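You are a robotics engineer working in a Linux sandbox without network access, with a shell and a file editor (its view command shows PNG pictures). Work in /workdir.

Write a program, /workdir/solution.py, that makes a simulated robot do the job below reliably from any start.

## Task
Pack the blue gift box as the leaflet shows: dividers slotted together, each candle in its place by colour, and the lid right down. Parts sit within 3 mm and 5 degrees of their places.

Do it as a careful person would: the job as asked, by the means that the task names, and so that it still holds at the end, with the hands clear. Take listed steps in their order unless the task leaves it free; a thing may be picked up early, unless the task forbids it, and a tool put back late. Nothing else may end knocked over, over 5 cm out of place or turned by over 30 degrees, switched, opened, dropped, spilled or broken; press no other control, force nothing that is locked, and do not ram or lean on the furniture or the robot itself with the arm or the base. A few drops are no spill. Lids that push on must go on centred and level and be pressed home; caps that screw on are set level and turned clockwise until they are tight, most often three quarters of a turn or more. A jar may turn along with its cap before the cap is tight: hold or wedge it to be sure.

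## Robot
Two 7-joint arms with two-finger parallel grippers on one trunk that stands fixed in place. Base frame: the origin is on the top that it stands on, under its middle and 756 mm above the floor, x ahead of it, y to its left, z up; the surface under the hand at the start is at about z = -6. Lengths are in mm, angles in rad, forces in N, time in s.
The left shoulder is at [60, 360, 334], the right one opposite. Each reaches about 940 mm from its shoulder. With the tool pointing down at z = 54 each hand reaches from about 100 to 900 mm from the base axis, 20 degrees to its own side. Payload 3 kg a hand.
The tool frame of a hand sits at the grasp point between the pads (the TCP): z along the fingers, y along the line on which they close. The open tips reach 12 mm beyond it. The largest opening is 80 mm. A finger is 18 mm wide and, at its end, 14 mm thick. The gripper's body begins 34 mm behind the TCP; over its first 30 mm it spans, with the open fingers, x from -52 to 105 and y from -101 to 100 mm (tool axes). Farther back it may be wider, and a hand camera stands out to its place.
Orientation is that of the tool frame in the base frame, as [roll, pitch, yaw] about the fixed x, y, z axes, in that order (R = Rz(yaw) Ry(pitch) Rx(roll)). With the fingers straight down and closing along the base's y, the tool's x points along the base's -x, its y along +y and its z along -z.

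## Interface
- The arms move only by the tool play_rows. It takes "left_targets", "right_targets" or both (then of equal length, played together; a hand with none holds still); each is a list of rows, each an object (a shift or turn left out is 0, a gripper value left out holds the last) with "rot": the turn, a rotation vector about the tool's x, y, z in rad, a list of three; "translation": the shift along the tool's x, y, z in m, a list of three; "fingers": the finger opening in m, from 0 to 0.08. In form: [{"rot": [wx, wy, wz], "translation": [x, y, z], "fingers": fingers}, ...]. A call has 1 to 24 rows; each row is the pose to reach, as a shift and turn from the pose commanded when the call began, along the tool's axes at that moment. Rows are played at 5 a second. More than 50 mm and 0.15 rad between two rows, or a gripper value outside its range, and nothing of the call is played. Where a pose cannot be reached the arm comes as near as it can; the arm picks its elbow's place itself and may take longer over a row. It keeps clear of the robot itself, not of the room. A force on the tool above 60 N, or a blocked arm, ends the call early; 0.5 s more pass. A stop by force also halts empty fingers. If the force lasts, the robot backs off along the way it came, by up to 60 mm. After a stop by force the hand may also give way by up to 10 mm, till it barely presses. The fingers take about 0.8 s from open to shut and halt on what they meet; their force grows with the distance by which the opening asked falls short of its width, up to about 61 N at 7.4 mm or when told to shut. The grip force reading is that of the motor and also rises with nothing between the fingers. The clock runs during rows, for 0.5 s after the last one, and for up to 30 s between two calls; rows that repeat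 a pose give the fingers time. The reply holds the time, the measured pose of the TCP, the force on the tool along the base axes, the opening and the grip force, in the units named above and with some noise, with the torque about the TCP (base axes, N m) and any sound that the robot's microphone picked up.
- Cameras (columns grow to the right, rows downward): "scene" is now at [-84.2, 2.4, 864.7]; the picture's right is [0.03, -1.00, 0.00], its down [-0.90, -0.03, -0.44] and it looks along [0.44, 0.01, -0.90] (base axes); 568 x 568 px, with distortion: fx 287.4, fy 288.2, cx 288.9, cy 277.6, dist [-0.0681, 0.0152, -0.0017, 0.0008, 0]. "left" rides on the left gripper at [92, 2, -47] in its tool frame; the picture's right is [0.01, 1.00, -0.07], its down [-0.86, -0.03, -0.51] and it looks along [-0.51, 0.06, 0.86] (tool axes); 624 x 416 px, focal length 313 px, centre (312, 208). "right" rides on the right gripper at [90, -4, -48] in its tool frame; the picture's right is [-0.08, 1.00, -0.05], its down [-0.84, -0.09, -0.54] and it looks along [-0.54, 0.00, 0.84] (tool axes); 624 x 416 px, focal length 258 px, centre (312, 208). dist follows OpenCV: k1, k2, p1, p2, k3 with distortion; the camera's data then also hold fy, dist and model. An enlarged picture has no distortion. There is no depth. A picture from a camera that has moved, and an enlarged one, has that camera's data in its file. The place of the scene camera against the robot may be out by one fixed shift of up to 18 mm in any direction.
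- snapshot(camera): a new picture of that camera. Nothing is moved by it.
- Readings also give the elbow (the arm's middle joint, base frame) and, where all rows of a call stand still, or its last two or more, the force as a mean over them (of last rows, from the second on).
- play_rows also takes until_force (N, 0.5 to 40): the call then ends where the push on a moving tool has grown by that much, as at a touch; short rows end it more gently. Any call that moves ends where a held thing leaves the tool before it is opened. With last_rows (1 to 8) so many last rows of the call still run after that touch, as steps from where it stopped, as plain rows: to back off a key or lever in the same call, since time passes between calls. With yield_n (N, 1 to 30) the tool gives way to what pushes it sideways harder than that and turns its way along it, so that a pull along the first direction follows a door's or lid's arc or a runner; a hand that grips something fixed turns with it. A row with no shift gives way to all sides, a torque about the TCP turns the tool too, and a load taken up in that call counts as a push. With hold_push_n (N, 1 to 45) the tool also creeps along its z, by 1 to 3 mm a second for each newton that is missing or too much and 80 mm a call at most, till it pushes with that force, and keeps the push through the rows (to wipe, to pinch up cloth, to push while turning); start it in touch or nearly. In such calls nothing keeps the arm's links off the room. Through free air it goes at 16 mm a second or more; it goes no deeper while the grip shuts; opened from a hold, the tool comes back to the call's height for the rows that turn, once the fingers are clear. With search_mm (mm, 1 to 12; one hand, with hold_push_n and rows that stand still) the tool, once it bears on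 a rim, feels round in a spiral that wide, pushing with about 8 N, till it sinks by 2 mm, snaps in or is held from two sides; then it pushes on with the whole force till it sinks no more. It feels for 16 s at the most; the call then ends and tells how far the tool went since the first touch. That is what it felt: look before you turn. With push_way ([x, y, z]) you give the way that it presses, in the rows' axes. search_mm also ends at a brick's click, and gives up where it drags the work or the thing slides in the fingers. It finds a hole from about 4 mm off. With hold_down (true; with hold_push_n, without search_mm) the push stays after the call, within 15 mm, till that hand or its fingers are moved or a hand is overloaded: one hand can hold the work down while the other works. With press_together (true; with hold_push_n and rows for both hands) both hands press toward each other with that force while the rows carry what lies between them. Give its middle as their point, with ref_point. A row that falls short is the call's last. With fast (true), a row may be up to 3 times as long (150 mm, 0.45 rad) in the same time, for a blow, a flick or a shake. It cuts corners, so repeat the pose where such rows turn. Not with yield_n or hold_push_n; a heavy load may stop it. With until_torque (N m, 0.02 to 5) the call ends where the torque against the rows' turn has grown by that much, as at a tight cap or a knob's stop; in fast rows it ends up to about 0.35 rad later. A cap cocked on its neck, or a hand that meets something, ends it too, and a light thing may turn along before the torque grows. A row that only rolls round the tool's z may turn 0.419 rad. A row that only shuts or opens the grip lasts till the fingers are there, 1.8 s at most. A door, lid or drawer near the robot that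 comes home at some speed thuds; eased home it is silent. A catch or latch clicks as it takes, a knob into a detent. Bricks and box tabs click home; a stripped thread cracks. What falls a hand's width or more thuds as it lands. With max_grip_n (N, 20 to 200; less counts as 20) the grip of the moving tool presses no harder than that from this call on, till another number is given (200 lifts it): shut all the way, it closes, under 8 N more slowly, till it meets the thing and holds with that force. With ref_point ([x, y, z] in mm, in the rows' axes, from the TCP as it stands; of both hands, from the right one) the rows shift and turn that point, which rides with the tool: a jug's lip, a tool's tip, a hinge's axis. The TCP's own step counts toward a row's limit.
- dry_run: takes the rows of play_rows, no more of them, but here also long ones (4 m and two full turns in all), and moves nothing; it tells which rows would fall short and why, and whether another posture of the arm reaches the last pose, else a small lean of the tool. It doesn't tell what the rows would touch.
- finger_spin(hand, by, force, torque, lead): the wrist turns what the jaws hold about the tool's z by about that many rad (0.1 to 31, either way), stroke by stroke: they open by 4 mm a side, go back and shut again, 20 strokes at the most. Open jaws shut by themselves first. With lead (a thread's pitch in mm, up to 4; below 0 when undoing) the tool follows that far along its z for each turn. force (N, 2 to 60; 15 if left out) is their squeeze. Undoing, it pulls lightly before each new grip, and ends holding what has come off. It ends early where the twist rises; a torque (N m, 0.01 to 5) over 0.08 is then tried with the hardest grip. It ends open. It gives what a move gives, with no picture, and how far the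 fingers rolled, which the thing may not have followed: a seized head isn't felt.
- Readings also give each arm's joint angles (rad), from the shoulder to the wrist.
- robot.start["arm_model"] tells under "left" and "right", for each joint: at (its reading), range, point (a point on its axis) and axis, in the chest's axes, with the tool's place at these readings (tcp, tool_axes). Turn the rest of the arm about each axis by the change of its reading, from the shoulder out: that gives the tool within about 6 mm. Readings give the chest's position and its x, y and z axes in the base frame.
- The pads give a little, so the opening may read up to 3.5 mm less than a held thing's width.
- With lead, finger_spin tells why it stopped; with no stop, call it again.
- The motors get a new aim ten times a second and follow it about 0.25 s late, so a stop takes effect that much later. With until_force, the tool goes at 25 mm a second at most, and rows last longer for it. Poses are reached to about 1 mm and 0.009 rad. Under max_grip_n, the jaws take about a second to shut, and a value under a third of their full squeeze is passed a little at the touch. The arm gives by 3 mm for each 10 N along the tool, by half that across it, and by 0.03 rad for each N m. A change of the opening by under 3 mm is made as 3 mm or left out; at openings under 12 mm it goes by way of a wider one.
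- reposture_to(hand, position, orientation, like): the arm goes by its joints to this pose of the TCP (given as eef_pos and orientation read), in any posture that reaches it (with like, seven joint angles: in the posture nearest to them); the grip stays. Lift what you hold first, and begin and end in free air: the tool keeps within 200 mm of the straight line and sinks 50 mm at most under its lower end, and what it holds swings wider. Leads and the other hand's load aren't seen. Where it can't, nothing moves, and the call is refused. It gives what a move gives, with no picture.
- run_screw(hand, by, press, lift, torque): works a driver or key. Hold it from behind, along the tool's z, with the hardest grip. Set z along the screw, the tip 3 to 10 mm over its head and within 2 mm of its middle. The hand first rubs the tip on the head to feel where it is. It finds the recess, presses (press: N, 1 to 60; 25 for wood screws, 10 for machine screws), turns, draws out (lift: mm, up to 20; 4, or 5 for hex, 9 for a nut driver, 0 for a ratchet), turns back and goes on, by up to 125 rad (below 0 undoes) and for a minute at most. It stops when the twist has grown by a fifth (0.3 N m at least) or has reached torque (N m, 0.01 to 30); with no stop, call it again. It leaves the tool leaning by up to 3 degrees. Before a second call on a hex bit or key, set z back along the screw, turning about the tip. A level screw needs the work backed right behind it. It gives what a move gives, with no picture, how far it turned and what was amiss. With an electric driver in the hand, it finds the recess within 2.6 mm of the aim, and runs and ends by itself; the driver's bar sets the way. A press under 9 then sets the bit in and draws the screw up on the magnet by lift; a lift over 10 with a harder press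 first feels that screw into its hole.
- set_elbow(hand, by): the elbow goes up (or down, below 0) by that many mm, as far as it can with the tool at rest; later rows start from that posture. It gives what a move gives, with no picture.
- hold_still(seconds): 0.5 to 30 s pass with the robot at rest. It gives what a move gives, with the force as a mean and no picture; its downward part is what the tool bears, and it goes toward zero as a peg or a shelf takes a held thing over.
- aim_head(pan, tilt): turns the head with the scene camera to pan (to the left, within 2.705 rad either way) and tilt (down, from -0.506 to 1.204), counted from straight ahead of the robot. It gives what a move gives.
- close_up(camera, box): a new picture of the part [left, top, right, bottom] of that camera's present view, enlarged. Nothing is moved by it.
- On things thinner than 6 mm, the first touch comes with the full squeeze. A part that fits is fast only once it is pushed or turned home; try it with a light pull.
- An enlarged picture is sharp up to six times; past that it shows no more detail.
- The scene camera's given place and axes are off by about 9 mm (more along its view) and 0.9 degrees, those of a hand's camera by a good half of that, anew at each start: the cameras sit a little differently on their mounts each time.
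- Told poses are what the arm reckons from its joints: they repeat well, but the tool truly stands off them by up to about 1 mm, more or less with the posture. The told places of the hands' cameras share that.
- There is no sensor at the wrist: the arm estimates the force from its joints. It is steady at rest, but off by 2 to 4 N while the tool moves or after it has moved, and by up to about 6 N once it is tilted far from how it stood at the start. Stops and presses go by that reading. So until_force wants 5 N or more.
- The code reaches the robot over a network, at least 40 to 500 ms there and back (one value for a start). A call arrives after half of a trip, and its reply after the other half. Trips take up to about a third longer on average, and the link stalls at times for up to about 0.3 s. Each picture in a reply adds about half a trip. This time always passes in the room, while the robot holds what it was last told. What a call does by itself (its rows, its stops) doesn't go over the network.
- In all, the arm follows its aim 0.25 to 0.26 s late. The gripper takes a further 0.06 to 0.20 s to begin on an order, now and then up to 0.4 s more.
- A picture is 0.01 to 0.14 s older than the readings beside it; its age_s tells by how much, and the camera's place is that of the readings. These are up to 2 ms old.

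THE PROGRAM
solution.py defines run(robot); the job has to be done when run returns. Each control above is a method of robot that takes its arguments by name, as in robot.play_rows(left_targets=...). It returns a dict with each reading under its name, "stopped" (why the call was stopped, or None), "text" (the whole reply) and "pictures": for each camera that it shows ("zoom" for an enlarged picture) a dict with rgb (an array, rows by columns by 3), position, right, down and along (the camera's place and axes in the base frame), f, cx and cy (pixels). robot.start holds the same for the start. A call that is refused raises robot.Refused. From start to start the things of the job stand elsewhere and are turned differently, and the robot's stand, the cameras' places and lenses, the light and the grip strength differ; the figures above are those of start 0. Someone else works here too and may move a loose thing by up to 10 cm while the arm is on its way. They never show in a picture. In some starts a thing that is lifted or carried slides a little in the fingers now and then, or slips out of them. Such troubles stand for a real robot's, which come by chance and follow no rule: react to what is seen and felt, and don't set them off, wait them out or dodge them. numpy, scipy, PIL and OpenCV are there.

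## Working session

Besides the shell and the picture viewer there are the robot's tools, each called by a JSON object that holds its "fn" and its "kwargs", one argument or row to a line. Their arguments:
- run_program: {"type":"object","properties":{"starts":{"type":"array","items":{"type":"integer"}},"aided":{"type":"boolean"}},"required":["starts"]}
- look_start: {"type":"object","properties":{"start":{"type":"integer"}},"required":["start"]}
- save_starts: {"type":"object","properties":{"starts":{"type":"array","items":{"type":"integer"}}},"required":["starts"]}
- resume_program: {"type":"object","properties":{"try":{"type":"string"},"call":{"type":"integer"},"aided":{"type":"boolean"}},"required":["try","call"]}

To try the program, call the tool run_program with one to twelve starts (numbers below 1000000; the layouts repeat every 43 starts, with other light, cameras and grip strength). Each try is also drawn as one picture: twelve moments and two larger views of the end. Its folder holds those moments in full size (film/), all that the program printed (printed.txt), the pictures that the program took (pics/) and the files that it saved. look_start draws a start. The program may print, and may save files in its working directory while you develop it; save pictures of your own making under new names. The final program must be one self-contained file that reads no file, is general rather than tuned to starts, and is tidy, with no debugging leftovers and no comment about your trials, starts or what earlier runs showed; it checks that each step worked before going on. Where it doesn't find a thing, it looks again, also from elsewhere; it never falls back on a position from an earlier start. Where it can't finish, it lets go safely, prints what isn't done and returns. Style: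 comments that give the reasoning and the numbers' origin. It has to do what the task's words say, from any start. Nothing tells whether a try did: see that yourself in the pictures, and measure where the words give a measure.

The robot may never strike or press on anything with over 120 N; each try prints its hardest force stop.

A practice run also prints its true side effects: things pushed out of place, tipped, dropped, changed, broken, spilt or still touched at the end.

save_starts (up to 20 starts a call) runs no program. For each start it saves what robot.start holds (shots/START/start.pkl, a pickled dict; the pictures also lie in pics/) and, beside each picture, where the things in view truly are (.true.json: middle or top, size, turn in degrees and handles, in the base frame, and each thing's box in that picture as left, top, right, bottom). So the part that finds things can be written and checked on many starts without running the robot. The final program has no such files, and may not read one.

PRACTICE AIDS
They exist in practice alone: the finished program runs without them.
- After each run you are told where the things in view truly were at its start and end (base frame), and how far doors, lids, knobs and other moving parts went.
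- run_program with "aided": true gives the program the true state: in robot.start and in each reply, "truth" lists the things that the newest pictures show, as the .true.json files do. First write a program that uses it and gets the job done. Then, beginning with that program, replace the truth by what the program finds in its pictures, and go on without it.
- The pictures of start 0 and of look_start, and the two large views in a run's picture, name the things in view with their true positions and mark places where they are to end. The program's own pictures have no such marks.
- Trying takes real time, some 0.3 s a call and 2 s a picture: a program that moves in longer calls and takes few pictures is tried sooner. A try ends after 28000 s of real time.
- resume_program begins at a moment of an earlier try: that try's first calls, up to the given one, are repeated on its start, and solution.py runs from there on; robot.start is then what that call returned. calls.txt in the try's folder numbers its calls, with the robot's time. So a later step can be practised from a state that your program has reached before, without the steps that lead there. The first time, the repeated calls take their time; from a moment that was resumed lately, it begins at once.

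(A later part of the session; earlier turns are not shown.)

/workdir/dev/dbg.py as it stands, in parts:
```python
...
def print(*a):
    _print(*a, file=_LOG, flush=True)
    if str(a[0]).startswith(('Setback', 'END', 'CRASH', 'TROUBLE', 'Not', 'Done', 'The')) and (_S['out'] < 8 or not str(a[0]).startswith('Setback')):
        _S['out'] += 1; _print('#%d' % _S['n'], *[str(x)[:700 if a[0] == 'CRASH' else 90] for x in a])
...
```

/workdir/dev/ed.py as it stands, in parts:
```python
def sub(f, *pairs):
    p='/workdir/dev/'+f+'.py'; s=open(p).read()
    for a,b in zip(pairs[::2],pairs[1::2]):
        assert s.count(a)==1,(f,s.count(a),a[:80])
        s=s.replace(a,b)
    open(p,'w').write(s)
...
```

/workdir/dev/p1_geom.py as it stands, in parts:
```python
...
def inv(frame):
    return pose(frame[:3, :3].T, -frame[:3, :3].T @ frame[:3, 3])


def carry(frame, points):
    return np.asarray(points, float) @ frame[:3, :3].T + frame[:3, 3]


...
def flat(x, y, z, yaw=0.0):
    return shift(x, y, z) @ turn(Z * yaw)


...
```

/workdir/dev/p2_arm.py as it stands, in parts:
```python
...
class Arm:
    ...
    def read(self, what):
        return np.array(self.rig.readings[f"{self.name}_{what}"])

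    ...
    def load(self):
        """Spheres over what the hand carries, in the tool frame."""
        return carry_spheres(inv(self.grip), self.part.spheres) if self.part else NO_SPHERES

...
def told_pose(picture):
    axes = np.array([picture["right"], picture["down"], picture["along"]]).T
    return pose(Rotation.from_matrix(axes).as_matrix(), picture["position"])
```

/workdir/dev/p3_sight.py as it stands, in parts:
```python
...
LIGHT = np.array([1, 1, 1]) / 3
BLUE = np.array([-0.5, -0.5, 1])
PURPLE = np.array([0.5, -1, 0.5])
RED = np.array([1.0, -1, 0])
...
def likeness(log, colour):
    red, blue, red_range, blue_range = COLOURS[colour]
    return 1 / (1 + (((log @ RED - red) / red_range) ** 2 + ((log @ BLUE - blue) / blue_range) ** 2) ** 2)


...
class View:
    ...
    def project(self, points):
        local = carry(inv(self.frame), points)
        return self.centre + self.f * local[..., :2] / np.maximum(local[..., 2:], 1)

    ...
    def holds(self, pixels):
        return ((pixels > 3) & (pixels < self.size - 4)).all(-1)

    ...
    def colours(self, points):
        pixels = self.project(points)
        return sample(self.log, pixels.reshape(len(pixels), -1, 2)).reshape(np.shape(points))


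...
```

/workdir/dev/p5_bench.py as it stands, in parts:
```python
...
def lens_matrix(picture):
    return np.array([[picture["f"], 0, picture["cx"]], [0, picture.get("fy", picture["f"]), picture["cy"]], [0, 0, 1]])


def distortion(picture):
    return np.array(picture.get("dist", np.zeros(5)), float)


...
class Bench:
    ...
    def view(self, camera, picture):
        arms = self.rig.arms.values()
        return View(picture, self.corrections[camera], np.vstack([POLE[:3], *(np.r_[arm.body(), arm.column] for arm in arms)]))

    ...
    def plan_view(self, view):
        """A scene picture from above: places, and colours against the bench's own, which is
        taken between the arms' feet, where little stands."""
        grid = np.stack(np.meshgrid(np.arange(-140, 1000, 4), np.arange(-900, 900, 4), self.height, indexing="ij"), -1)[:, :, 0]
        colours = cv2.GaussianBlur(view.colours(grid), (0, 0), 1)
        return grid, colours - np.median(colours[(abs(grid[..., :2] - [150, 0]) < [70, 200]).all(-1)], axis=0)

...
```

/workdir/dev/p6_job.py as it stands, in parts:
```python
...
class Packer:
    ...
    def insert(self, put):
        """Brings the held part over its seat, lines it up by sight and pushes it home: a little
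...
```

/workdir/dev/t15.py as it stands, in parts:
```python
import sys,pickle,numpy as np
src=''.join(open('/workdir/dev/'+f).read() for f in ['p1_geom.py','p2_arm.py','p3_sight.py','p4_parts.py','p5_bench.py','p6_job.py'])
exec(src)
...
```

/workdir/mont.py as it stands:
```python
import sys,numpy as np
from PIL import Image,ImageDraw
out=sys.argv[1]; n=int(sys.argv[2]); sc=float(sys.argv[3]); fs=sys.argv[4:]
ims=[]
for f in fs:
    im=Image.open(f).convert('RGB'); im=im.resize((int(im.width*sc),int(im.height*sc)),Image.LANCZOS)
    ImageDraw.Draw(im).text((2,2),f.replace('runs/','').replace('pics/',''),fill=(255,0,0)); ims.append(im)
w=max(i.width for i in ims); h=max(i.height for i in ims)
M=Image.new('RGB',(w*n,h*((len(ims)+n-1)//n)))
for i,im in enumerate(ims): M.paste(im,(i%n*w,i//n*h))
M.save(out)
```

View /workdir/m.png

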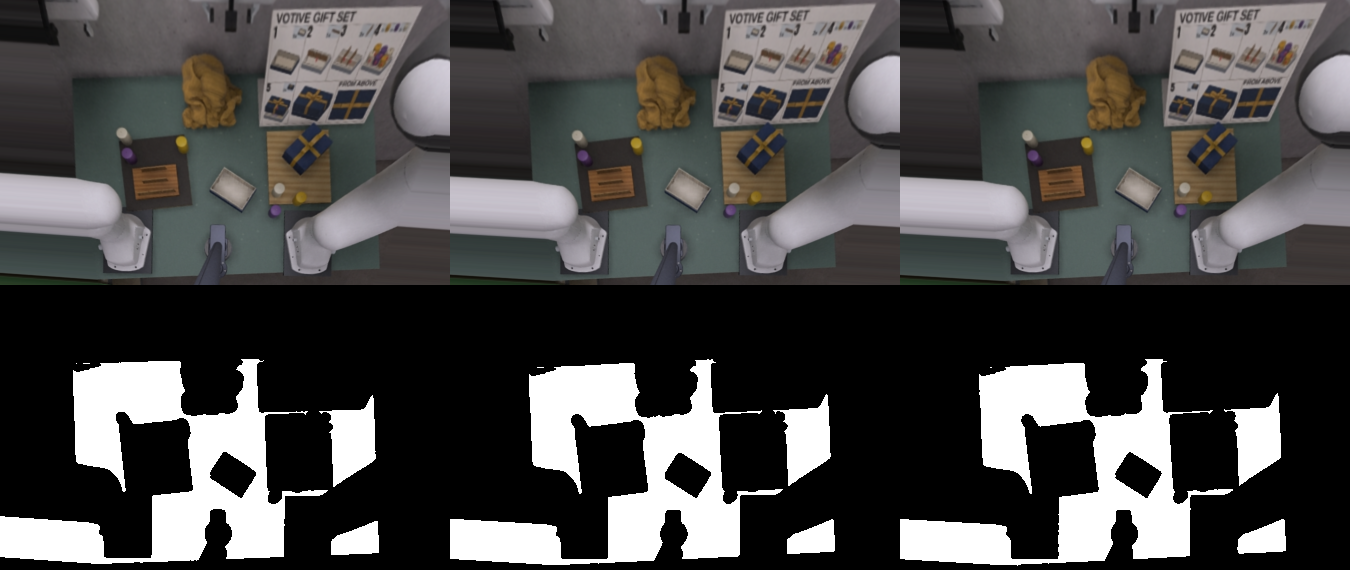

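```bash
cd /workdir && cat > /tmp/e2.py <<'E'
import sys; sys.path.insert(0,'/workdir/dev')
from ed import *
sub('p5_bench',
'''        return grid, colours - np.median(colours[(abs(grid[..., :2] - [150, 0]) < [70, 200]).all(-1)], axis=0)''',
'''        colours -= np.median(colours[(abs(grid[..., :2] - [150, 0]) < [70, 200]).all(-1)], axis=0)
        colours[~view.holds(view.project(grid))] = -3  # black
        return grid, colours''')
E
python3 /tmp/e2.py; cat > dev/t19.py <<'E'
import sys,pickle,glob,numpy as np
src=''.join(open('/workdir/dev/'+f).read() for f in ['p1_geom.py','p2_arm.py','p3_sight.py','p4_parts.py','p5_bench.py','p6_job.py'])
exec(src)
np.set_printoptions(precision=1,suppress=True,linewidth=220)
class R: pass
for s in range(31):
    r=R(); r.start=pickle.load(open(f'/workdir/shots/{s}/start.pkl','rb'))
    b=Packer(r).bench
    o=b.outline; (m,sides,deg)=cv2.minAreaRect(o)
    nl=o[np.argmax(o[:,1]-o[:,0])]
    print(s,np.array(m).round(),np.sort(sides).round(),round((deg+45)%90-45,1),'near-left',nl.round(),'elbow',r.start['left_elbow'],r.start['right_elbow'])
E
python3 dev/t19.py
```

```text
0 [333.  19.] [ 810. 1222.] 5.5 near-left [-128.  588.] elbow [166.9, 329.1, 641.0] [70.0, -358.0, 660.1]
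1 [381. -28.] [ 828. 1239.] 2.1 near-left [-55. 576.] elbow [149.2, 337.0, 647.0] [103.1, -353.1, 658.2]
2 [368.   3.] [ 831. 1241.] 4.9 near-left [-99. 586.] elbow [145.8, 332.0, 648.1] [106.1, -342.1, 657.1]
3 [386.  10.] [ 806. 1206.] 3.5 near-left [-53. 587.] elbow [165.9, 329.9, 642.1] [126.1, -354.1, 654.0]
4 [334.  50.] [ 828. 1243.] -1.8 near-left [-60. 685.] elbow [33.9, 354.0, 660.0] [97.1, -347.1, 658.0]
5 [350. -30.] [ 814. 1225.] -6.3 near-left [ 13. 623.] elbow [120.0, 363.1, 655.0] [193.0, -299.0, 625.9]
6 [298.  67.] [ 814. 1223.] -0.4 near-left [-105.  681.] elbow [102.1, 365.0, 657.9] [205.1, -294.0, 619.0]
7 [301.  -5.] [ 802. 1200.] 2.0 near-left [-120.  581.] elbow [102.9, 363.0, 658.1] [142.9, -303.1, 645.1]
8 [276. 161.] [ 808. 1229.] -5.3 near-left [-69. 810.] elbow [-35.0, 334.0, 645.0] [213.0, -241.0, 597.0]
9 [332. 114.] [ 787. 1180.] -2.1 near-left [-40. 718.] elbow [41.8, 352.9, 660.1] [130.0, -311.0, 649.1]
10 [316.  18.] [ 816. 1228.] 0.0 near-left [-92. 632.] elbow [33.1, 350.1, 659.0] [193.2, -274.1, 620.0]
11 [393. -58.] [ 823. 1231.] 5.9 near-left [-80. 512.] elbow [122.9, 329.0, 653.0] [117.0, -358.2, 656.1]
12 [337.  98.] [ 794. 1196.] 2.0 near-left [-81. 682.] elbow [158.0, 307.1, 641.0] [106.2, -359.1, 657.0]
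13 [360.  -6.] [ 841. 1256.] -2.1 near-left [-38. 637.] elbow [83.1, 352.0, 660.0] [188.0, -307.9, 630.1]
14 [370. -71.] [ 796. 1203.] 2.5 near-left [-53. 513.] elbow [-123.2, 369.2, 603.9] [-123.0, -369.0, 603.9]
15 [328.  14.] [ 808. 1212.] 0.0 near-left [-76. 620.] elbow [46.0, 340.0, 659.8] [85.0, -340.9, 658.8]
16 [366.  64.] [ 844. 1259.] -6.5 near-left [ 18. 737.] elbow [64.8, 361.9, 661.2] [158.8, -300.2, 638.7]
17 [337.  40.] [ 844. 1260.] -4.0 near-left [-40. 698.] elbow [-43.0, 356.1, 644.2] [190.1, -303.9, 627.9]
18 [353.  27.] [ 814. 1225.] 5.5 near-left [-110.  597.] elbow [80.0, 361.2, 659.8] [131.0, -316.0, 650.0]
19 [353. -25.] [ 809. 1216.] 2.8 near-left [-80. 563.] elbow [152.8, 317.1, 644.1] [149.2, -352.9, 648.0]
20 [348.  93.] [ 805. 1210.] 2.8 near-left [-83. 677.] elbow [105.0, 356.8, 656.9] [190.9, -316.0, 629.9]
21 [317. -37.] [ 828. 1238.] 5.4 near-left [-154.  540.] elbow [49.8, 356.1, 660.1] [158.2, -253.1, 627.0]
22 [321.  58.] [ 824. 1235.] 4.2 near-left [-135.  644.] elbow [157.1, 339.9, 645.2] [81.0, -345.2, 660.1]
23 [331. -87.] [ 822. 1239.] 4.5 near-left [-128.  498.] elbow [44.1, 358.8, 660.1] [121.1, -324.8, 652.9]
24 [355.  38.] [ 804. 1210.] 5.8 near-left [-106.  600.] elbow [99.2, 360.1, 657.9] [232.0, -282.0, 600.0]
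25 [368.  -8.] [ 804. 1209.] 3.4 near-left [-69. 571.] elbow [153.0, 353.9, 647.0] [79.1, -344.0, 660.0]
26 [354.  55.] [ 815. 1224.] 6.5 near-left [-120.  617.] elbow [218.0, 316.8, 616.0] [24.1, -356.1, 659.1]
27 [353. -11.] [ 799. 1216.] 2.4 near-left [-72. 580.] elbow [131.0, 351.9, 653.0] [136.1, -360.2, 652.1]
28 [334. -57.] [ 808. 1212.] 4.3 near-left [-113.  517.] elbow [110.0, 363.1, 657.3] [83.0, -333.0, 659.0]
29 [340.  92.] [ 820. 1225.] -1.6 near-left [-52. 716.] elbow [18.9, 341.1, 657.9] [172.0, -243.1, 618.0]
30 [349.  -4.] [ 797. 1196.] -4.0 near-left [ -6. 620.] elbow [-4.0, 350.0, 654.1] [190.0, -309.1, 629.0]
```

```bash
cd /workdir && cp solution.py /tmp/sol_keep.py && cat > solution.py <<'E'
import pickle, numpy as np
def run(robot):
    out=[]
    for pan,tilt in ((1.57,0.9),(1.57,0.2),(2.7,0.5),(-2.7,0.5),(-1.57,0.5)):
        robot.aim_head(pan=pan,tilt=tilt)
        out.append(robot.snapshot(camera="scene")["pictures"]["scene"])
    pickle.dump(out,open('round.pkl','wb'))
    raise SystemError("probe only")
E
```

```text
(no output)
```

{"fn": "run_program", "kwargs": {
  "starts": [7,23,8],
  "aided": true
}}

```text
start 7: the program crashed; ended at 14 s after 10 calls; force stops 0; side effects: none; picture: runs/026_start7/film.png
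truly, at the start (base frame, mm): gift box middle [230.0, -54.0, 10.0], turned -122.0 degrees; long divider middle [210.0, 240.0, 22.0], turned 97.0 degrees; short divider middle [254.0, 246.0, 22.0], turned 97.0 degrees; short divider middle [298.0, 251.0, 22.0], turned 97.0 degrees; cream votive middle [417.0, 362.0, 32.0], turned 116.0 degrees; purple votive middle [146.0, -216.0, 21.0], turned -137.0 degrees; yellow votive middle [391.0, 142.0, 32.0], turned -117.0 degrees; yellow votive middle [194.0, -309.0, 32.0], turned -152.0 degrees; purple votive middle [343.0, 341.0, 32.0], turned 12.0 degrees; cream votive middle [224.0, -226.0, 32.0], turned 8.0 degrees; gift box lid middle [386.0, -336.0, 36.0], turned 136.0 degrees; yellow t-shirt middle [577.0, 41.0, 38.0], its own corners (two of the hem, then the upper outer ends) [[477.0, 77.0, -6.0], [509.0, 61.0, -6.0], [482.0, -4.0, 23.0], [483.0, 10.0, -4.0]], the middle of its top edge [637.0, 22.0, 71.0], 12% lying open; divider board middle [294.0, 251.0, 4.0], turned -83.0 degrees; gift box leaflet middle [597.0, -360.0, 125.0], turned -87.0 degrees
truly, at the end (base frame, mm): gift box lid middle [386.0, -336.0, 36.0], turned 136.0 degrees; yellow t-shirt middle [577.0, 41.0, 38.0], its own corners (two of the hem, then the upper outer ends) [[477.0, 77.0, -6.0], [509.0, 61.0, -6.0], [482.0, -4.0, 23.0], [483.0, 10.0, -4.0]], the middle of its top edge [637.0, 22.0, 71.0], 12% lying open; divider board middle [294.0, 251.0, 4.0], turned -83.0 degrees; gift box leaflet middle [597.0, -360.0, 125.0], turned -87.0 degrees
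Traceback (most recent call last):
  File "solution.py", line 8, in run
    raise SystemError("probe only")
SystemError: probe only

start 23: the program crashed; ended at 14 s after 10 calls; force stops 0; side effects: none; picture: runs/026_start23/film.png
truly, at the start (base frame, mm): gift box middle [272.0, -21.0, 17.0], turned -171.0 degrees; long divider middle [220.0, 207.0, 29.0], turned 98.0 degrees; short divider middle [263.0, 212.0, 29.0], turned 98.0 degrees; short divider middle [306.0, 218.0, 29.0], turned 98.0 degrees; cream votive middle [496.0, 217.0, 19.0], turned 100.0 degrees; purple votive middle [225.0, -185.0, 19.0], turned 3.0 degrees; yellow votive middle [247.0, 333.0, 38.0], turned 129.0 degrees; yellow votive middle [279.0, -383.0, 39.0], turned 76.0 degrees; purple votive middle [388.0, 212.0, 38.0], turned -115.0 degrees; cream votive middle [247.0, -476.0, 39.0], turned 174.0 degrees; gift box lid middle [396.0, -339.0, 42.0], turned -175.0 degrees; yellow t-shirt middle [594.0, 18.0, 46.0], its own corners (two of the hem, then the upper outer ends) [[493.0, 50.0, 1.0], [525.0, 35.0, 1.0], [501.0, -31.0, 30.0], [501.0, -17.0, 4.0]], the middle of its top edge [654.0, 1.0, 78.0], 12% lying open; gift box leaflet middle [633.0, -375.0, 132.0], turned -85.0 degrees; divider board middle [301.0, 217.0, 11.0], turned -82.0 degrees; lid board middle [358.0, -362.0, 5.0], turned -85.0 degrees
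truly, at the end (base frame, mm): cream votive middle [496.0, 217.0, 19.0], turned 100.0 degrees; yellow votive middle [279.0, -383.0, 39.0], turned 76.0 degrees; purple votive middle [388.0, 212.0, 38.0], turned -115.0 degrees; gift box lid middle [396.0, -339.0, 42.0], turned -175.0 degrees; yellow t-shirt middle [594.0, 18.0, 46.0], its own corners (two of the hem, then the upper outer ends) [[493.0, 50.0, 1.0], [525.0, 35.0, 1.0], [501.0, -31.0, 30.0], [501.0, -17.0, 4.0]], the middle of its top edge [654.0, 1.0, 78.0], 12% lying open; gift box leaflet middle [633.0, -375.0, 132.0], turned -85.0 degrees; divider board middle [301.0, 217.0, 11.0], turned -82.0 degrees; lid board middle [358.0, -362.0, 5.0], turned -85.0 degrees
Traceback (most recent call last):
  File "solution.py", line 8, in run
    raise SystemError("probe only")
SystemError: probe only

start 8: the program crashed; ended at 15 s after 10 calls; force stops 0; side effects: none; picture: runs/026_start8/film.png
truly, at the start (base frame, mm): gift box middle [283.0, 141.0, 17.0], turned 3.0 degrees; short divider middle [291.0, 442.0, 28.0], turned 89.0 degrees; short divider middle [332.0, 441.0, 28.0], turned 89.0 degrees; cream votive middle [511.0, 464.0, 19.0], turned 87.0 degrees; purple votive middle [314.0, 542.0, 37.0], turned 156.0 degrees; yellow votive middle [169.0, -40.0, 38.0], turned -177.0 degrees; yellow votive middle [158.0, -104.0, 38.0], turned 2.0 degrees; purple votive middle [410.0, 545.0, 37.0], turned 79.0 degrees; cream votive middle [113.0, -225.0, 38.0], turned 130.0 degrees; gift box lid middle [315.0, -148.0, 41.0], turned -151.0 degrees; divider board middle [328.0, 441.0, 11.0], turned -91.0 degrees; yellow t-shirt middle [560.0, 174.0, 46.0], its own corners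 (two of the hem, then the upper outer ends) [[467.0, 224.0, 2.0], [496.0, 203.0, 1.0], [460.0, 143.0, 30.0], [463.0, 156.0, 4.0]], the middle of its top edge [617.0, 147.0, 79.0], 12% lying open; gift box leaflet middle [526.0, -232.0, 133.0], turned -96.0 degrees
truly, at the end (base frame, mm): gift box middle [283.0, 141.0, 17.0], turned 3.0 degrees; short divider middle [332.0, 441.0, 28.0], turned 89.0 degrees; cream votive middle [511.0, 464.0, 19.0], turned 87.0 degrees; purple votive middle [314.0, 542.0, 37.0], turned 156.0 degrees; purple votive middle [410.0, 545.0, 37.0], turned 79.0 degrees; divider board middle [328.0, 441.0, 11.0], turned -91.0 degrees; yellow t-shirt middle [560.0, 174.0, 46.0], its own corners (two of the hem, then the upper outer ends) [[467.0, 224.0, 2.0], [496.0, 203.0, 1.0], [460.0, 143.0, 30.0], [463.0, 156.0, 4.0]], the middle of its top edge [617.0, 147.0, 79.0], 12% lying open; gift box leaflet middle [526.0, -232.0, 133.0], turned -96.0 degrees
Traceback (most recent call last):
  File "solution.py", line 8, in run
    raise SystemError("probe only")
SystemError: probe only
```

```bash
cd /workdir && cp /tmp/sol_keep.py solution.py && cat > dev/t20.py <<'E'
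import sys,pickle,glob,numpy as np
src=''.join(open('/workdir/dev/'+f).read() for f in ['p1_geom.py','p2_arm.py','p3_sight.py','p4_parts.py','p5_bench.py','p6_job.py'])
exec(src)
rows=[]
B={7:(301,-5,2.0),23:(331,-87,4.5),8:(276,161,-5.3)}
for s in (7,23,8):
    P=pickle.load(open(f'runs/026_start{s}/round.pkl','rb'))
    F=flat(B[s][0],B[s][1],0,np.radians(B[s][2]))
    ims=[]
    for p in P:
        im=np.ascontiguousarray(np.asarray(p['rgb'])[...,::-1])
        pts=np.array([[x,600,z] for x in (-310,) for z in range(0,1000,50)]+[[x,600,0] for x in range(-700,401,50)],float)
        loc=carry(inv(told_pose(p)),carry(F,pts)); loc=loc[loc[:,2]>0.6*np.linalg.norm(loc,axis=1)]
        if len(loc):
            for q in cv2.projectPoints(loc,np.zeros(3),np.zeros(3),lens_matrix(p),distortion(p))[0][:,0]: cv2.circle(im,tuple(int(v) for v in q),2,(0,0,255),-1)
        ims.append(im)
    rows.append(ims)
cv2.imwrite('m.png',cv2.resize(np.vstack([np.hstack([rows[0][0],rows[1][0],rows[2][0]]),np.hstack([rows[0][1],rows[1][1],rows[2][1]]),np.hstack([rows[1][2],rows[2][3],rows[2][4]])]),None,fx=0.8,fy=0.8,interpolation=cv2.INTER_AREA))
E
python3 dev/t20.py
```

```text
(no output)
```

View /workdir/m.png

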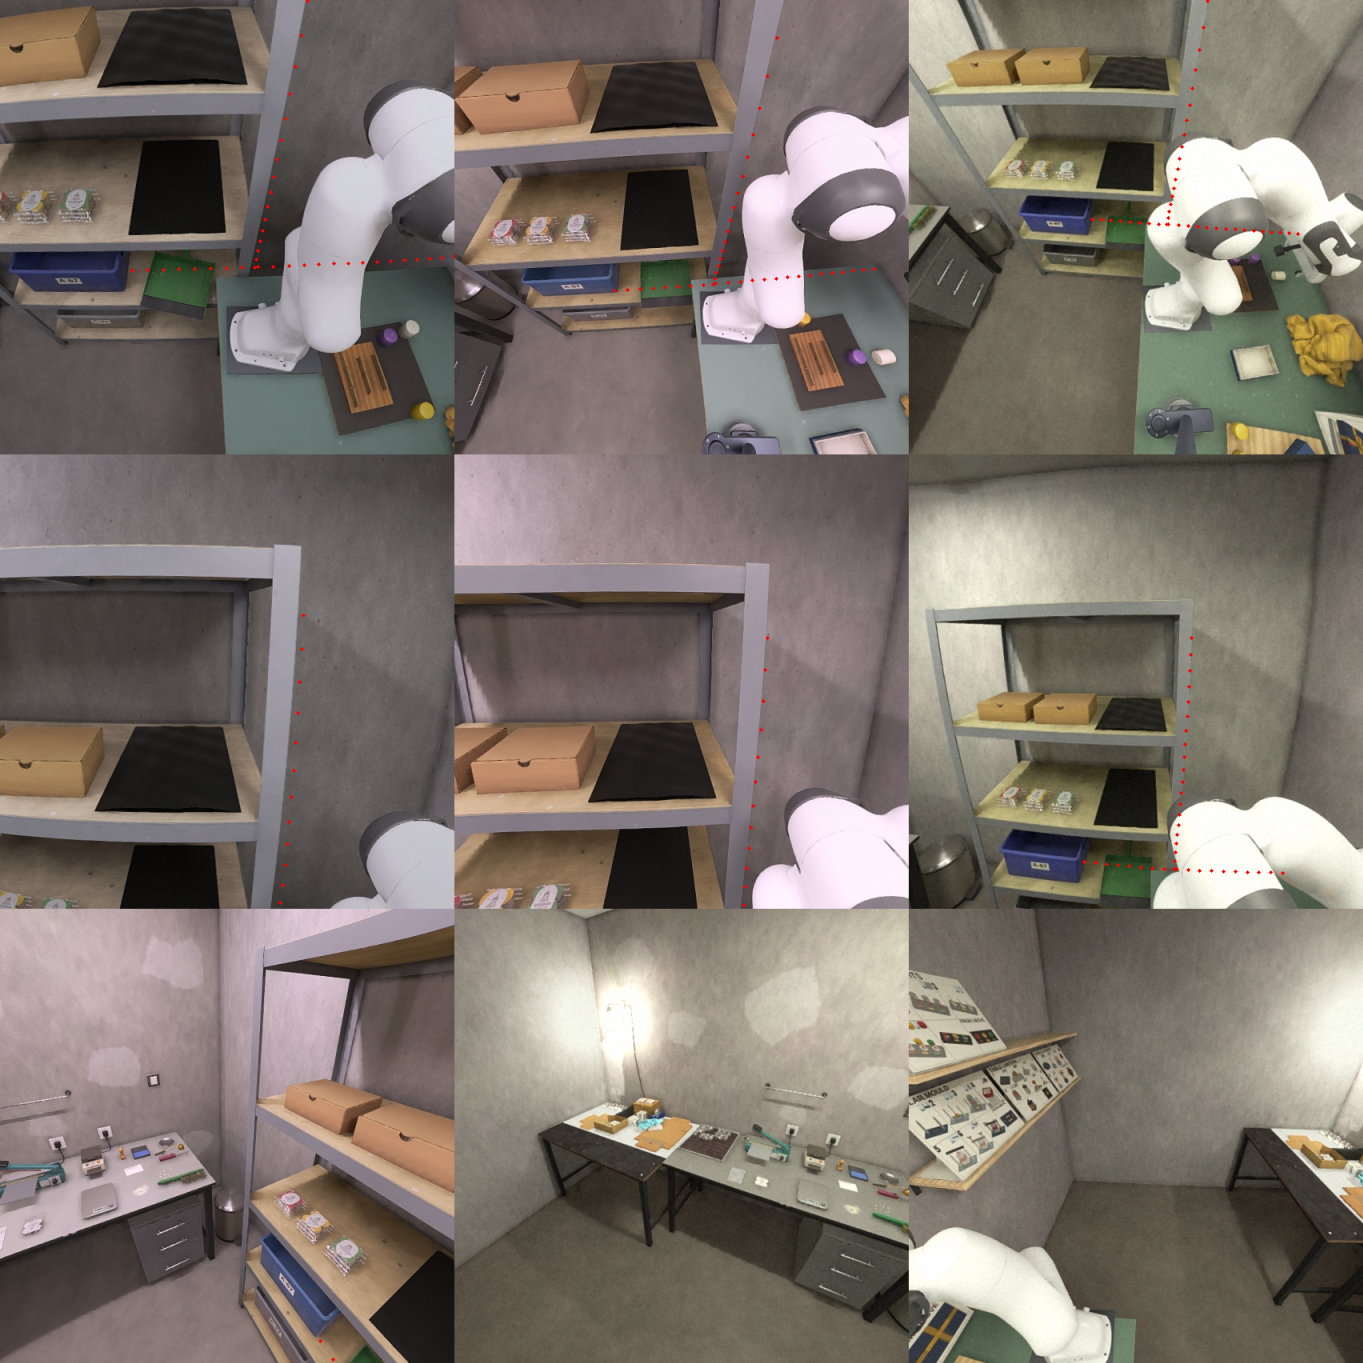

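```bash
cd /workdir && cat > dev/t21.py <<'E'
exec(open('/workdir/dev/t20.py').read().split('for s in (7')[0])
ims=[]
for s in (7,23,8):
    p=pickle.load(open(f'runs/026_start{s}/round.pkl','rb'))[4]
    F=flat(B[s][0],B[s][1],0,np.radians(B[s][2]))
    im=np.ascontiguousarray(np.asarray(p['rgb'])[...,::-1])
    for y,col in ((-600,(0,0,255)),(-850,(0,255,0))):
        pts=np.array([[400,y,z] for z in range(0,1100,50)]+[[x,y,500] for x in range(100,401,50)],float)
        loc=carry(inv(told_pose(p)),carry(F,pts)); loc=loc[loc[:,2]>0.55*np.linalg.norm(loc,axis=1)]
        for q in cv2.projectPoints(loc,np.zeros(3),np.zeros(3),lens_matrix(p),distortion(p))[0][:,0]: cv2.circle(im,tuple(int(v) for v in q),2,col,-1)
    ims.append(im[:,:340])
cv2.imwrite('m.png',np.hstack(ims))
E
python3 dev/t21.py
```

```text
(no output)
```

View /workdir/m.png

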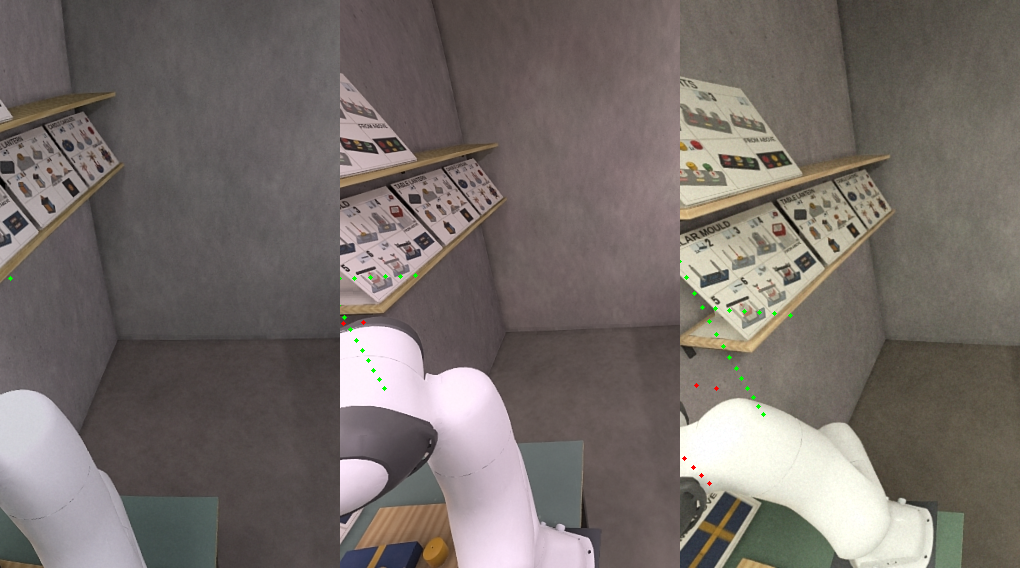

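```bash
cd /workdir && head -c 300 solution.py && grep -n "outline" dev/p5_bench.py dev/p6_job.py && sed -n '/def plan_view/,/def find_cloth/p;/def measure(/,/def check/p' dev/p5_bench.py && sed -n '/def hand_over/,/def post_watch/p;/def measure_held/,/def lower/p' dev/p6_job.py
```

```text
import collections
import contextlib
import copy
import functools
import itertools

import cv2
import numpy as np
from scipy import ndimage
from scipy.spatial.distance import cdist
from scipy.spatial.transform import Rotation

HANDS = ("left", "right")
X, Y, Z = np.eye(3)


class Trouble(Exception):dev/p5_bench.py:68:        self.find_outline()
dev/p5_bench.py:99:    def find_outline(self):
dev/p5_bench.py:106:        self.outline = cv2.boxPoints((middle, sides, degrees))
dev/p5_bench.py:108:        depth, width = carry(inv(frame), np.c_[self.outline, np.zeros(4)]).max(0)[:2]
dev/p5_bench.py:129:        """Finds the outline of the board under the lid, starting from the middle of the wood round it."""
dev/p5_bench.py:303:            return (cv2.pointPolygonTest(self.outline, thing.middle[:2], False) > 0
dev/p5_bench.py:353:        low, high = self.outline.min(0), self.outline.max(0)
dev/p5_bench.py:418:        self.find_outline()
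    def plan_view(self, view):
        """A scene picture from above: places, and colours against the bench's own, which is
        taken between the arms' feet, where little stands."""
        grid = np.stack(np.meshgrid(np.arange(-140, 1000, 4), np.arange(-900, 900, 4), self.height, indexing="ij"), -1)[:, :, 0]
        colours = cv2.GaussianBlur(view.colours(grid), (0, 0), 1)
        colours -= np.median(colours[(abs(grid[..., :2] - [150, 0]) < [70, 200]).all(-1)], axis=0)
        colours[~view.holds(view.project(grid))] = -3  # black
        return grid, colours

    def find_outline(self):
        """Fences the arms in round the bench. A wall stands at its far edge, and tall shelves
        stand against its left end from 90 mm ahead of its near edge backward."""
        grid, colours = self.plan_view(self.first_view)
        pieces = ndimage.label(ndimage.binary_opening(bare(colours), iterations=3))[0]
        ahead = pieces[(abs(grid[..., :2] - [300, 0]) < [300, 480]).all(-1)]
        middle, sides, degrees = cv2.minAreaRect(np.float32(grid[np.isin(pieces, ahead[ahead > 0])][:, :2]))
        self.outline = cv2.boxPoints((middle, sides, degrees))
        frame = flat(*middle, 0, np.radians((degrees + 45) % 90 - 45))
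        depth, width = carry(inv(frame), np.c_[self.outline, np.zeros(4)]).max(0)[:2]
        walls = np.array([[-1, 0, 0, depth - 20], [1, 0, 0, depth + 300], [0, -1, 0, width + 250], [0, 1, 0, width + 250]])
        self.fence = moved(frame, [*walls[:, None], block([-1e3, width - 25, -1e3], [115 - depth, 2e3, 2e3])])

    def find_cloth(self):
    def measure(self, views, part, guesses, pivot, spread):
        """Measures the box and a part together, so that what the cameras' poses err by drops out.
        Most often the part is right at the first guess. If not, it is sought round each guess in
        turn, moved about the pivot by some `spread`, until it fits in all views. Returns its support."""
        box, results = self.box, []
        box_frame = raised(box.frame, self.height - box.foot)
        cameras = [(view, view.frame) for view in views[1:]]
        for guess, share in [(guesses[0], 0.15)] + [(guess, 1) for guess in guesses]:
            def setter(x, guess=guess):
                self.move(box, box_frame @ flat(*x[:4]))
                part.frame = pivot @ twist(x[4:10]) @ inv(pivot) @ guess
                for (view, frame), six in zip(cameras, x[10:].reshape(-1, 6)):
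                    view.frame = about(box_frame[:3, 3], twist(six)) @ frame

            x = adjust(list(itertools.product(views, (box, part))), setter,
                       [5, 5, 1, 0.05, *np.multiply(spread, share)] + ([1.5] * 3 + [0.004] * 3) * len(cameras), 5, self.hiders)
            trusts = [trust for view in views if (trust := support([view], part, self.hiders(part))) is not None] or [0]
            # A pose has to be plainly the better one if it means that the part has moved.
            results.append((np.sum(np.subtract(trusts, LIKELY)) / len(views) - 0.09 * share, np.mean(trusts), setter, x))
            if share == 1 and min(trusts) > (LIKELY + SURE) / 2:
                break
        _, trust, restore, x = max(results, key=lambda result: result[0])
        restore(x)
        box_trust = support(views, box, self.hiders(box))
        if box_trust is not None and box_trust < (GONE + LIKELY) / 2:
            box.trust = 0.0
            raise Trouble("the box isn't where it was")
        return trust

    def check(self, view):
    def hand_over(self, give, take):
        """The other hand takes the part over in the air. The first lets go only when that holds."""
        bench, giver, taker, part = self.bench, give.arm, take.arm, give.arm.part
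        grip = inv(give.frame) @ take.frame @ take.grip.tool
        self.go(giver, give.frame @ giver.grip, give.posture)
        taker.fingers(take.opening)
        taker.travel(backed(give.frame @ grip, HOVER), take.posture, bench.solids())
        try:
            for nearer in (40, 25):
                self.measure_held(giver, (taker.name, giver.name), part)
                if np.linalg.norm(untwist(inv(give.frame) @ part.frame)[3:]) > 0.3:
                    raise Trouble(f"the {part.shape.name} has swivelled in the fingers")
                taker.creep(backed(part.frame @ grip, nearer))
            taker.creep(part.frame @ grip)
            taker.fingers(0, max_grip_n=take.grip.force)
            if not taker.grips(take.grip.width):
                raise Trouble(f"the {taker.name} hand missed the {part.shape.name}")
        except Trouble:
            taker.fingers(take.opening)
            taker.line(backed(give.frame @ grip, HOVER), 10)
            raise
        giver.let_go(give.opening, backed)
        taker.take_hold(part, take.grip.width)

    # Putting down

    def post_watch(self, part, put, keep_off=NO_SPHERES):
    def measure_held(self, arm, cameras, *in_view):
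        """Measures how the part sits in the fingers: it can slide and swivel between their faces."""
        arm.check_hold()
        part, pinch = arm.part, arm.tool
        if isinstance(part.shape, Candle):  # the pads touch it abreast of its axis
            pinch[:3, 3] = carry(part.frame, Z * np.clip(arm.grip[2, 3], 5, WAX - 5))
        slips = [(side, swivel, drop) for side, swivel in ((0, 0), (0, 0.2), (0, -0.2), (6, 0), (-6, 0)) for drop in (0, 5, -4)]
        slips += [(0, way * swivel, 0) for swivel in np.arange(0.4, 1.9, 0.2) for way in (1, -1)]
        guesses = [raised(pinch, -drop) @ shift(side, 0, 0) @ turn(Y * swivel) @ inv(pinch) @ part.frame for side, swivel, drop in slips]
        if self.bench.measure(self.look_at(cameras, *in_view), part, guesses, pinch, [3, 0.7, 3, 0.01, 0.1, 0.01]) < GONE:
            raise Trouble(f"it doesn't show how the {part.shape.name} sits in the fingers")
        arm.grip = inv(part.frame) @ arm.tool

    def lower(self, arm, frame, force, firmer=0):
```

```bash
cd /workdir && for s in 14 13 9 23; do echo "== $s"; tail -2 runs/025_start$s/log.txt | cut -c1-200; grep -c "miss  ->" runs/025_start$s/log.txt; grep Setback runs/025_start$s/log.txt | cut -c1-120; done; for s in 24 27; do grep -B3 -A4 Setback runs/025_start$s/log.txt | grep -v "^miss\|^marks" | cut -c1-220; done; grep -h "measure_held  ->" runs/025_start*/log.txt | sed 's/.*-> \([a-z]* [a-z]*\) .*sup (\(.*\)) gap.*/\1 \2/' | awk -F, '$4=="None" || $4<0.62 || $3=="None" || $3<0.55' | sort | uniq -c
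```

```text
== 14
#10 t14 search  -> box@[350. -16.  11.] 0.87; rack@[338. 255.  10.] 0.97; lid@[ 437. -290.   16.] 0.81; leaflet@[ 659. -393.  134.] 0.99; long divider@[ 0.  0. 15.] 0.00; short divider@[ 0.  0. 15.] 0
0
== 13
#10 t15 search  -> box@[349.  70.  11.] 0.71; rack@[0. 0. 6.] 0.00; lid@[ 362. -265.   61.] 0.83; leaflet@[ 596. -352.  151.] 0.79; long divider@[ 0.  0. 15.] 0.00; short divider@[ 0.  0. 15.] 0.00; s
0
== 9
#54 t93 sight left long divider@[254. 425.  25.] True -> 2.25 ERR[-0.2  0.8  0.8] tilt 0
#57 t97 sight left long divider@[256. 426.  25.] False -> 0.23 ERR[-0.1  0.9  0.8] tilt 0
0
== 23
#10 t16 search  -> box@[282. -37.  11.] 0.91; rack@[276. 202.  10.] 0.97; lid@[ 416. -372.   16.] 0.85; leaflet@[ 626. -394.  156.] 0.99; long divider@[ 0.  0. 15.] 0.00; short divider@[ 0.  0. 15.] 0
#29 t57 calibrate left -> [-0.3  3.1  1.6  0.4 -0.1  0.3] scene [ 1.2  8.2 15.3 -0.1 -1.1 -0.4] scale 0.9953 box [272.6 -21.7   0.8   0.    0.    9.3]
0
#149 t332 sight left purple candle@[392. 354.  28.] False -> 0.54 ERR[-1.2 -0.5  0.8] tilt 0
#161 t350 measure_held  -> purple candle box [303.5  34.   -7.1   0.   -0.    4.7] grip [-13.1  -0.2  49.3   0.1 -15.    0. ] sup (0.80,0.86,0.85,0.72) gap 38.5 right ERR[-0.7 -0.2 -1. ] tilt 3
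#164 t353 measure_held  !! it doesn't show how the purple candle sits in the fingers
Setback: it doesn't show how the purple candle sits in the fingers.
#171 t371 measure_held  -> purple candle box [303.5  34.3  -7.2   0.   -0.    4.7] grip [-13.1  -0.2  49.5   0.1 -14.9  -0.1] sup (0.86,0.90,0.83,0.65) gap 38.5 right ERR[ 0.   0.6 -1.1] tilt 0
#174 t375 measure_held  -> purple candle box [303.6  34.1  -7.2   0.   -0.    4.7] grip [-13.   -0.2  49.3   0.1 -14.9  -0.1] sup (0.85,0.90,0.77,0.88) gap 38.5 right ERR[-0.7  0.3 -0.9] tilt 0
#178 t384 lower  -> -0.8 F[ 0.  -0.7  0.3]
#321 t666 exchange  -> yellow candle@[ 188. -344.  112.] right d0.0 c2.2(89 deg) w40 / left d0.0 c2.2(44 deg) w40
#326 t678 measure_held  -> yellow candle box [366.5  22.   -3.5   0.    0.   84.1] grip [  -5.9   -0.1   -4.1   24.4 -150.4   -5.9] sup (None,None,0.82,0.83) gap 39.5 right ERR[ 0.3 -0.9 -0.1] tilt 64
#328 t684 hand_over R(right 2.2 o56) R(left 2.2 o56) !! the yellow candle has swivelled in the fingers
Setback: the yellow candle has swivelled in the fingers.
#329 t685 exchange  -> yellow candle@[360.   3. 158.] right d0.0 c1.8(99 deg) w40 / left d0.0 c0.6(53 deg) w40
#336 t702 measure_held  -> yellow candle box [365.3  21.1  -3.6   0.    0.   83.9] grip [ -5.8  -0.1  -4.1 174.7  -0.5 -42.7] sup (None,None,0.88,0.98) gap 39.5 right ERR[-0.1 -0.7 -0.1] tilt 54
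#339 t706 measure_held  -> yellow candle box [365.3  21.1  -3.6   0.    0.   83.9] grip [ -5.6  -0.   -4.1 174.8  -0.5 -42.3] sup (None,None,0.95,0.96) gap 39.5 right ERR[-0.1 -0.6 -0.1] tilt 54
#345 t720 hand_over R(right 1.8 o56) R(left 0.6 o56) -> None
      1 cream candle 0.90,0.91,0.72,0.61
      1 purple candle 0.84,0.87,0.83,0.57
      1 purple candle None,0.92,0.49,0.85
      1 short divider 0.79,0.89,0.84,0.61
      1 short divider 0.83,0.84,0.83,0.51
      1 short divider 0.85,0.84,0.83,0.37
      1 short divider 0.87,0.79,0.76,None
      1 short divider 0.93,0.77,0.66,0.55
      1 short divider 0.93,0.78,0.83,0.60
      1 short divider 0.98,0.86,0.86,0.45
```

```bash
cd /workdir/runs; python3 ../mont.py ../m.png 3 0.75 025_start24/o163.jpg 025_start24/o164.jpg 024_start16/o102.jpg 024_start16/o103.jpg 025_start7/r141.jpg 025_start7/r142.jpg
```

```text
(no output)
```

View /workdir/m.png

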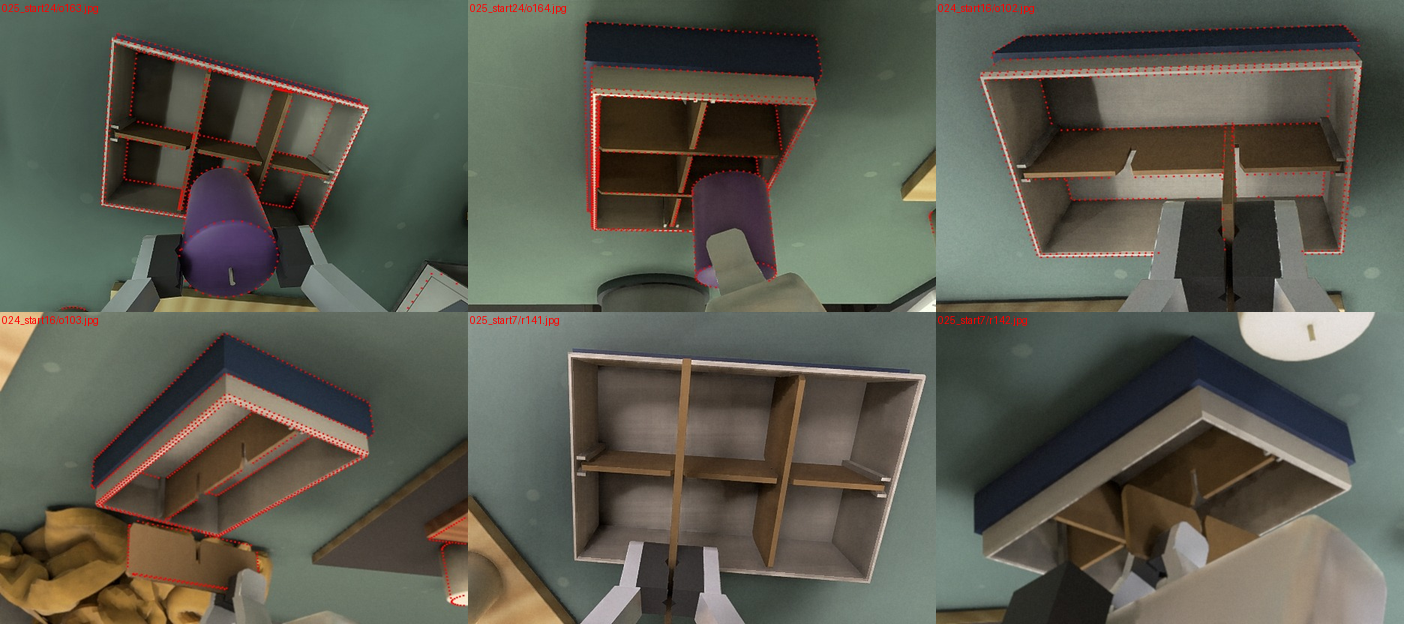

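```bash
cd /workdir; python3 - <<'E'
import numpy as np,cv2,glob
src=''.join(open('/workdir/dev/'+f).read() for f in ['p1_geom.py','p2_arm.py','p3_sight.py'])
exec(src)
for f,pts in (('runs/025_start24/r163.jpg',[(300,260),(305,320)]),('runs/025_start24/r164.jpg',[(350,260),(330,290)])):
    im=cv2.GaussianBlur(cv2.imread(f)[...,::-1].astype(np.float32),(0,0),2)
    for x,y in pts:
        l=np.log(im[y,x]+25); print(im[y,x].round(),(l@RED).round(2),(l@BLUE).round(2),(l@PURPLE).round(2),likeness(l,'purple').round(2))
# purple blobs over many pictures
out=[]
for f in sorted(glob.glob('runs/02[345]_*/r*.jpg'))[::7]+sorted(glob.glob('runs/019_*/r*.jpg'))[::9]:
    im=cv2.imread(f)[...,::-1].astype(np.float32); l=np.log(cv2.GaussianBlur(im,(0,0),2)+25)
    m=cv2.erode(((l@PURPLE>0.13)&(l@RED>0.02)&(l@BLUE>0.0)).astype(np.uint8),np.ones((15,15)))>0
    if m.sum()>800:
        v=np.median(l[m],0); out.append((np.exp(v@LIGHT)-25,v@RED,v@BLUE,likeness(v,'purple')))
o=np.array(out); print(len(o)); print(np.percentile(o,[0,2,10,50,90,98,100],axis=0).round(2))
E
```

```text
[66. 52. 76.] 0.17 0.19 0.22 0.93
[ 82.  61. 105.] 0.22 0.3 0.31 0.96
[66. 49. 59.] 0.21 0.02 0.17 0.39
[68. 51. 62.] 0.21 0.04 0.18 0.47
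156
[[3.8000e+01 1.4000e-01 2.0000e-02 4.2000e-01]
 [4.2400e+01 1.5000e-01 5.0000e-02 5.3000e-01]
 [5.3450e+01 1.7000e-01 1.1000e-01 7.8000e-01]
 [8.1100e+01 2.2000e-01 2.0000e-01 9.7000e-01]
 [1.1971e+02 2.7000e-01 2.8000e-01 1.0000e+00]
 [1.4338e+02 2.9000e-01 3.2000e-01 1.0000e+00]
 [1.6403e+02 3.1000e-01 3.5000e-01 1.0000e+00]]
```

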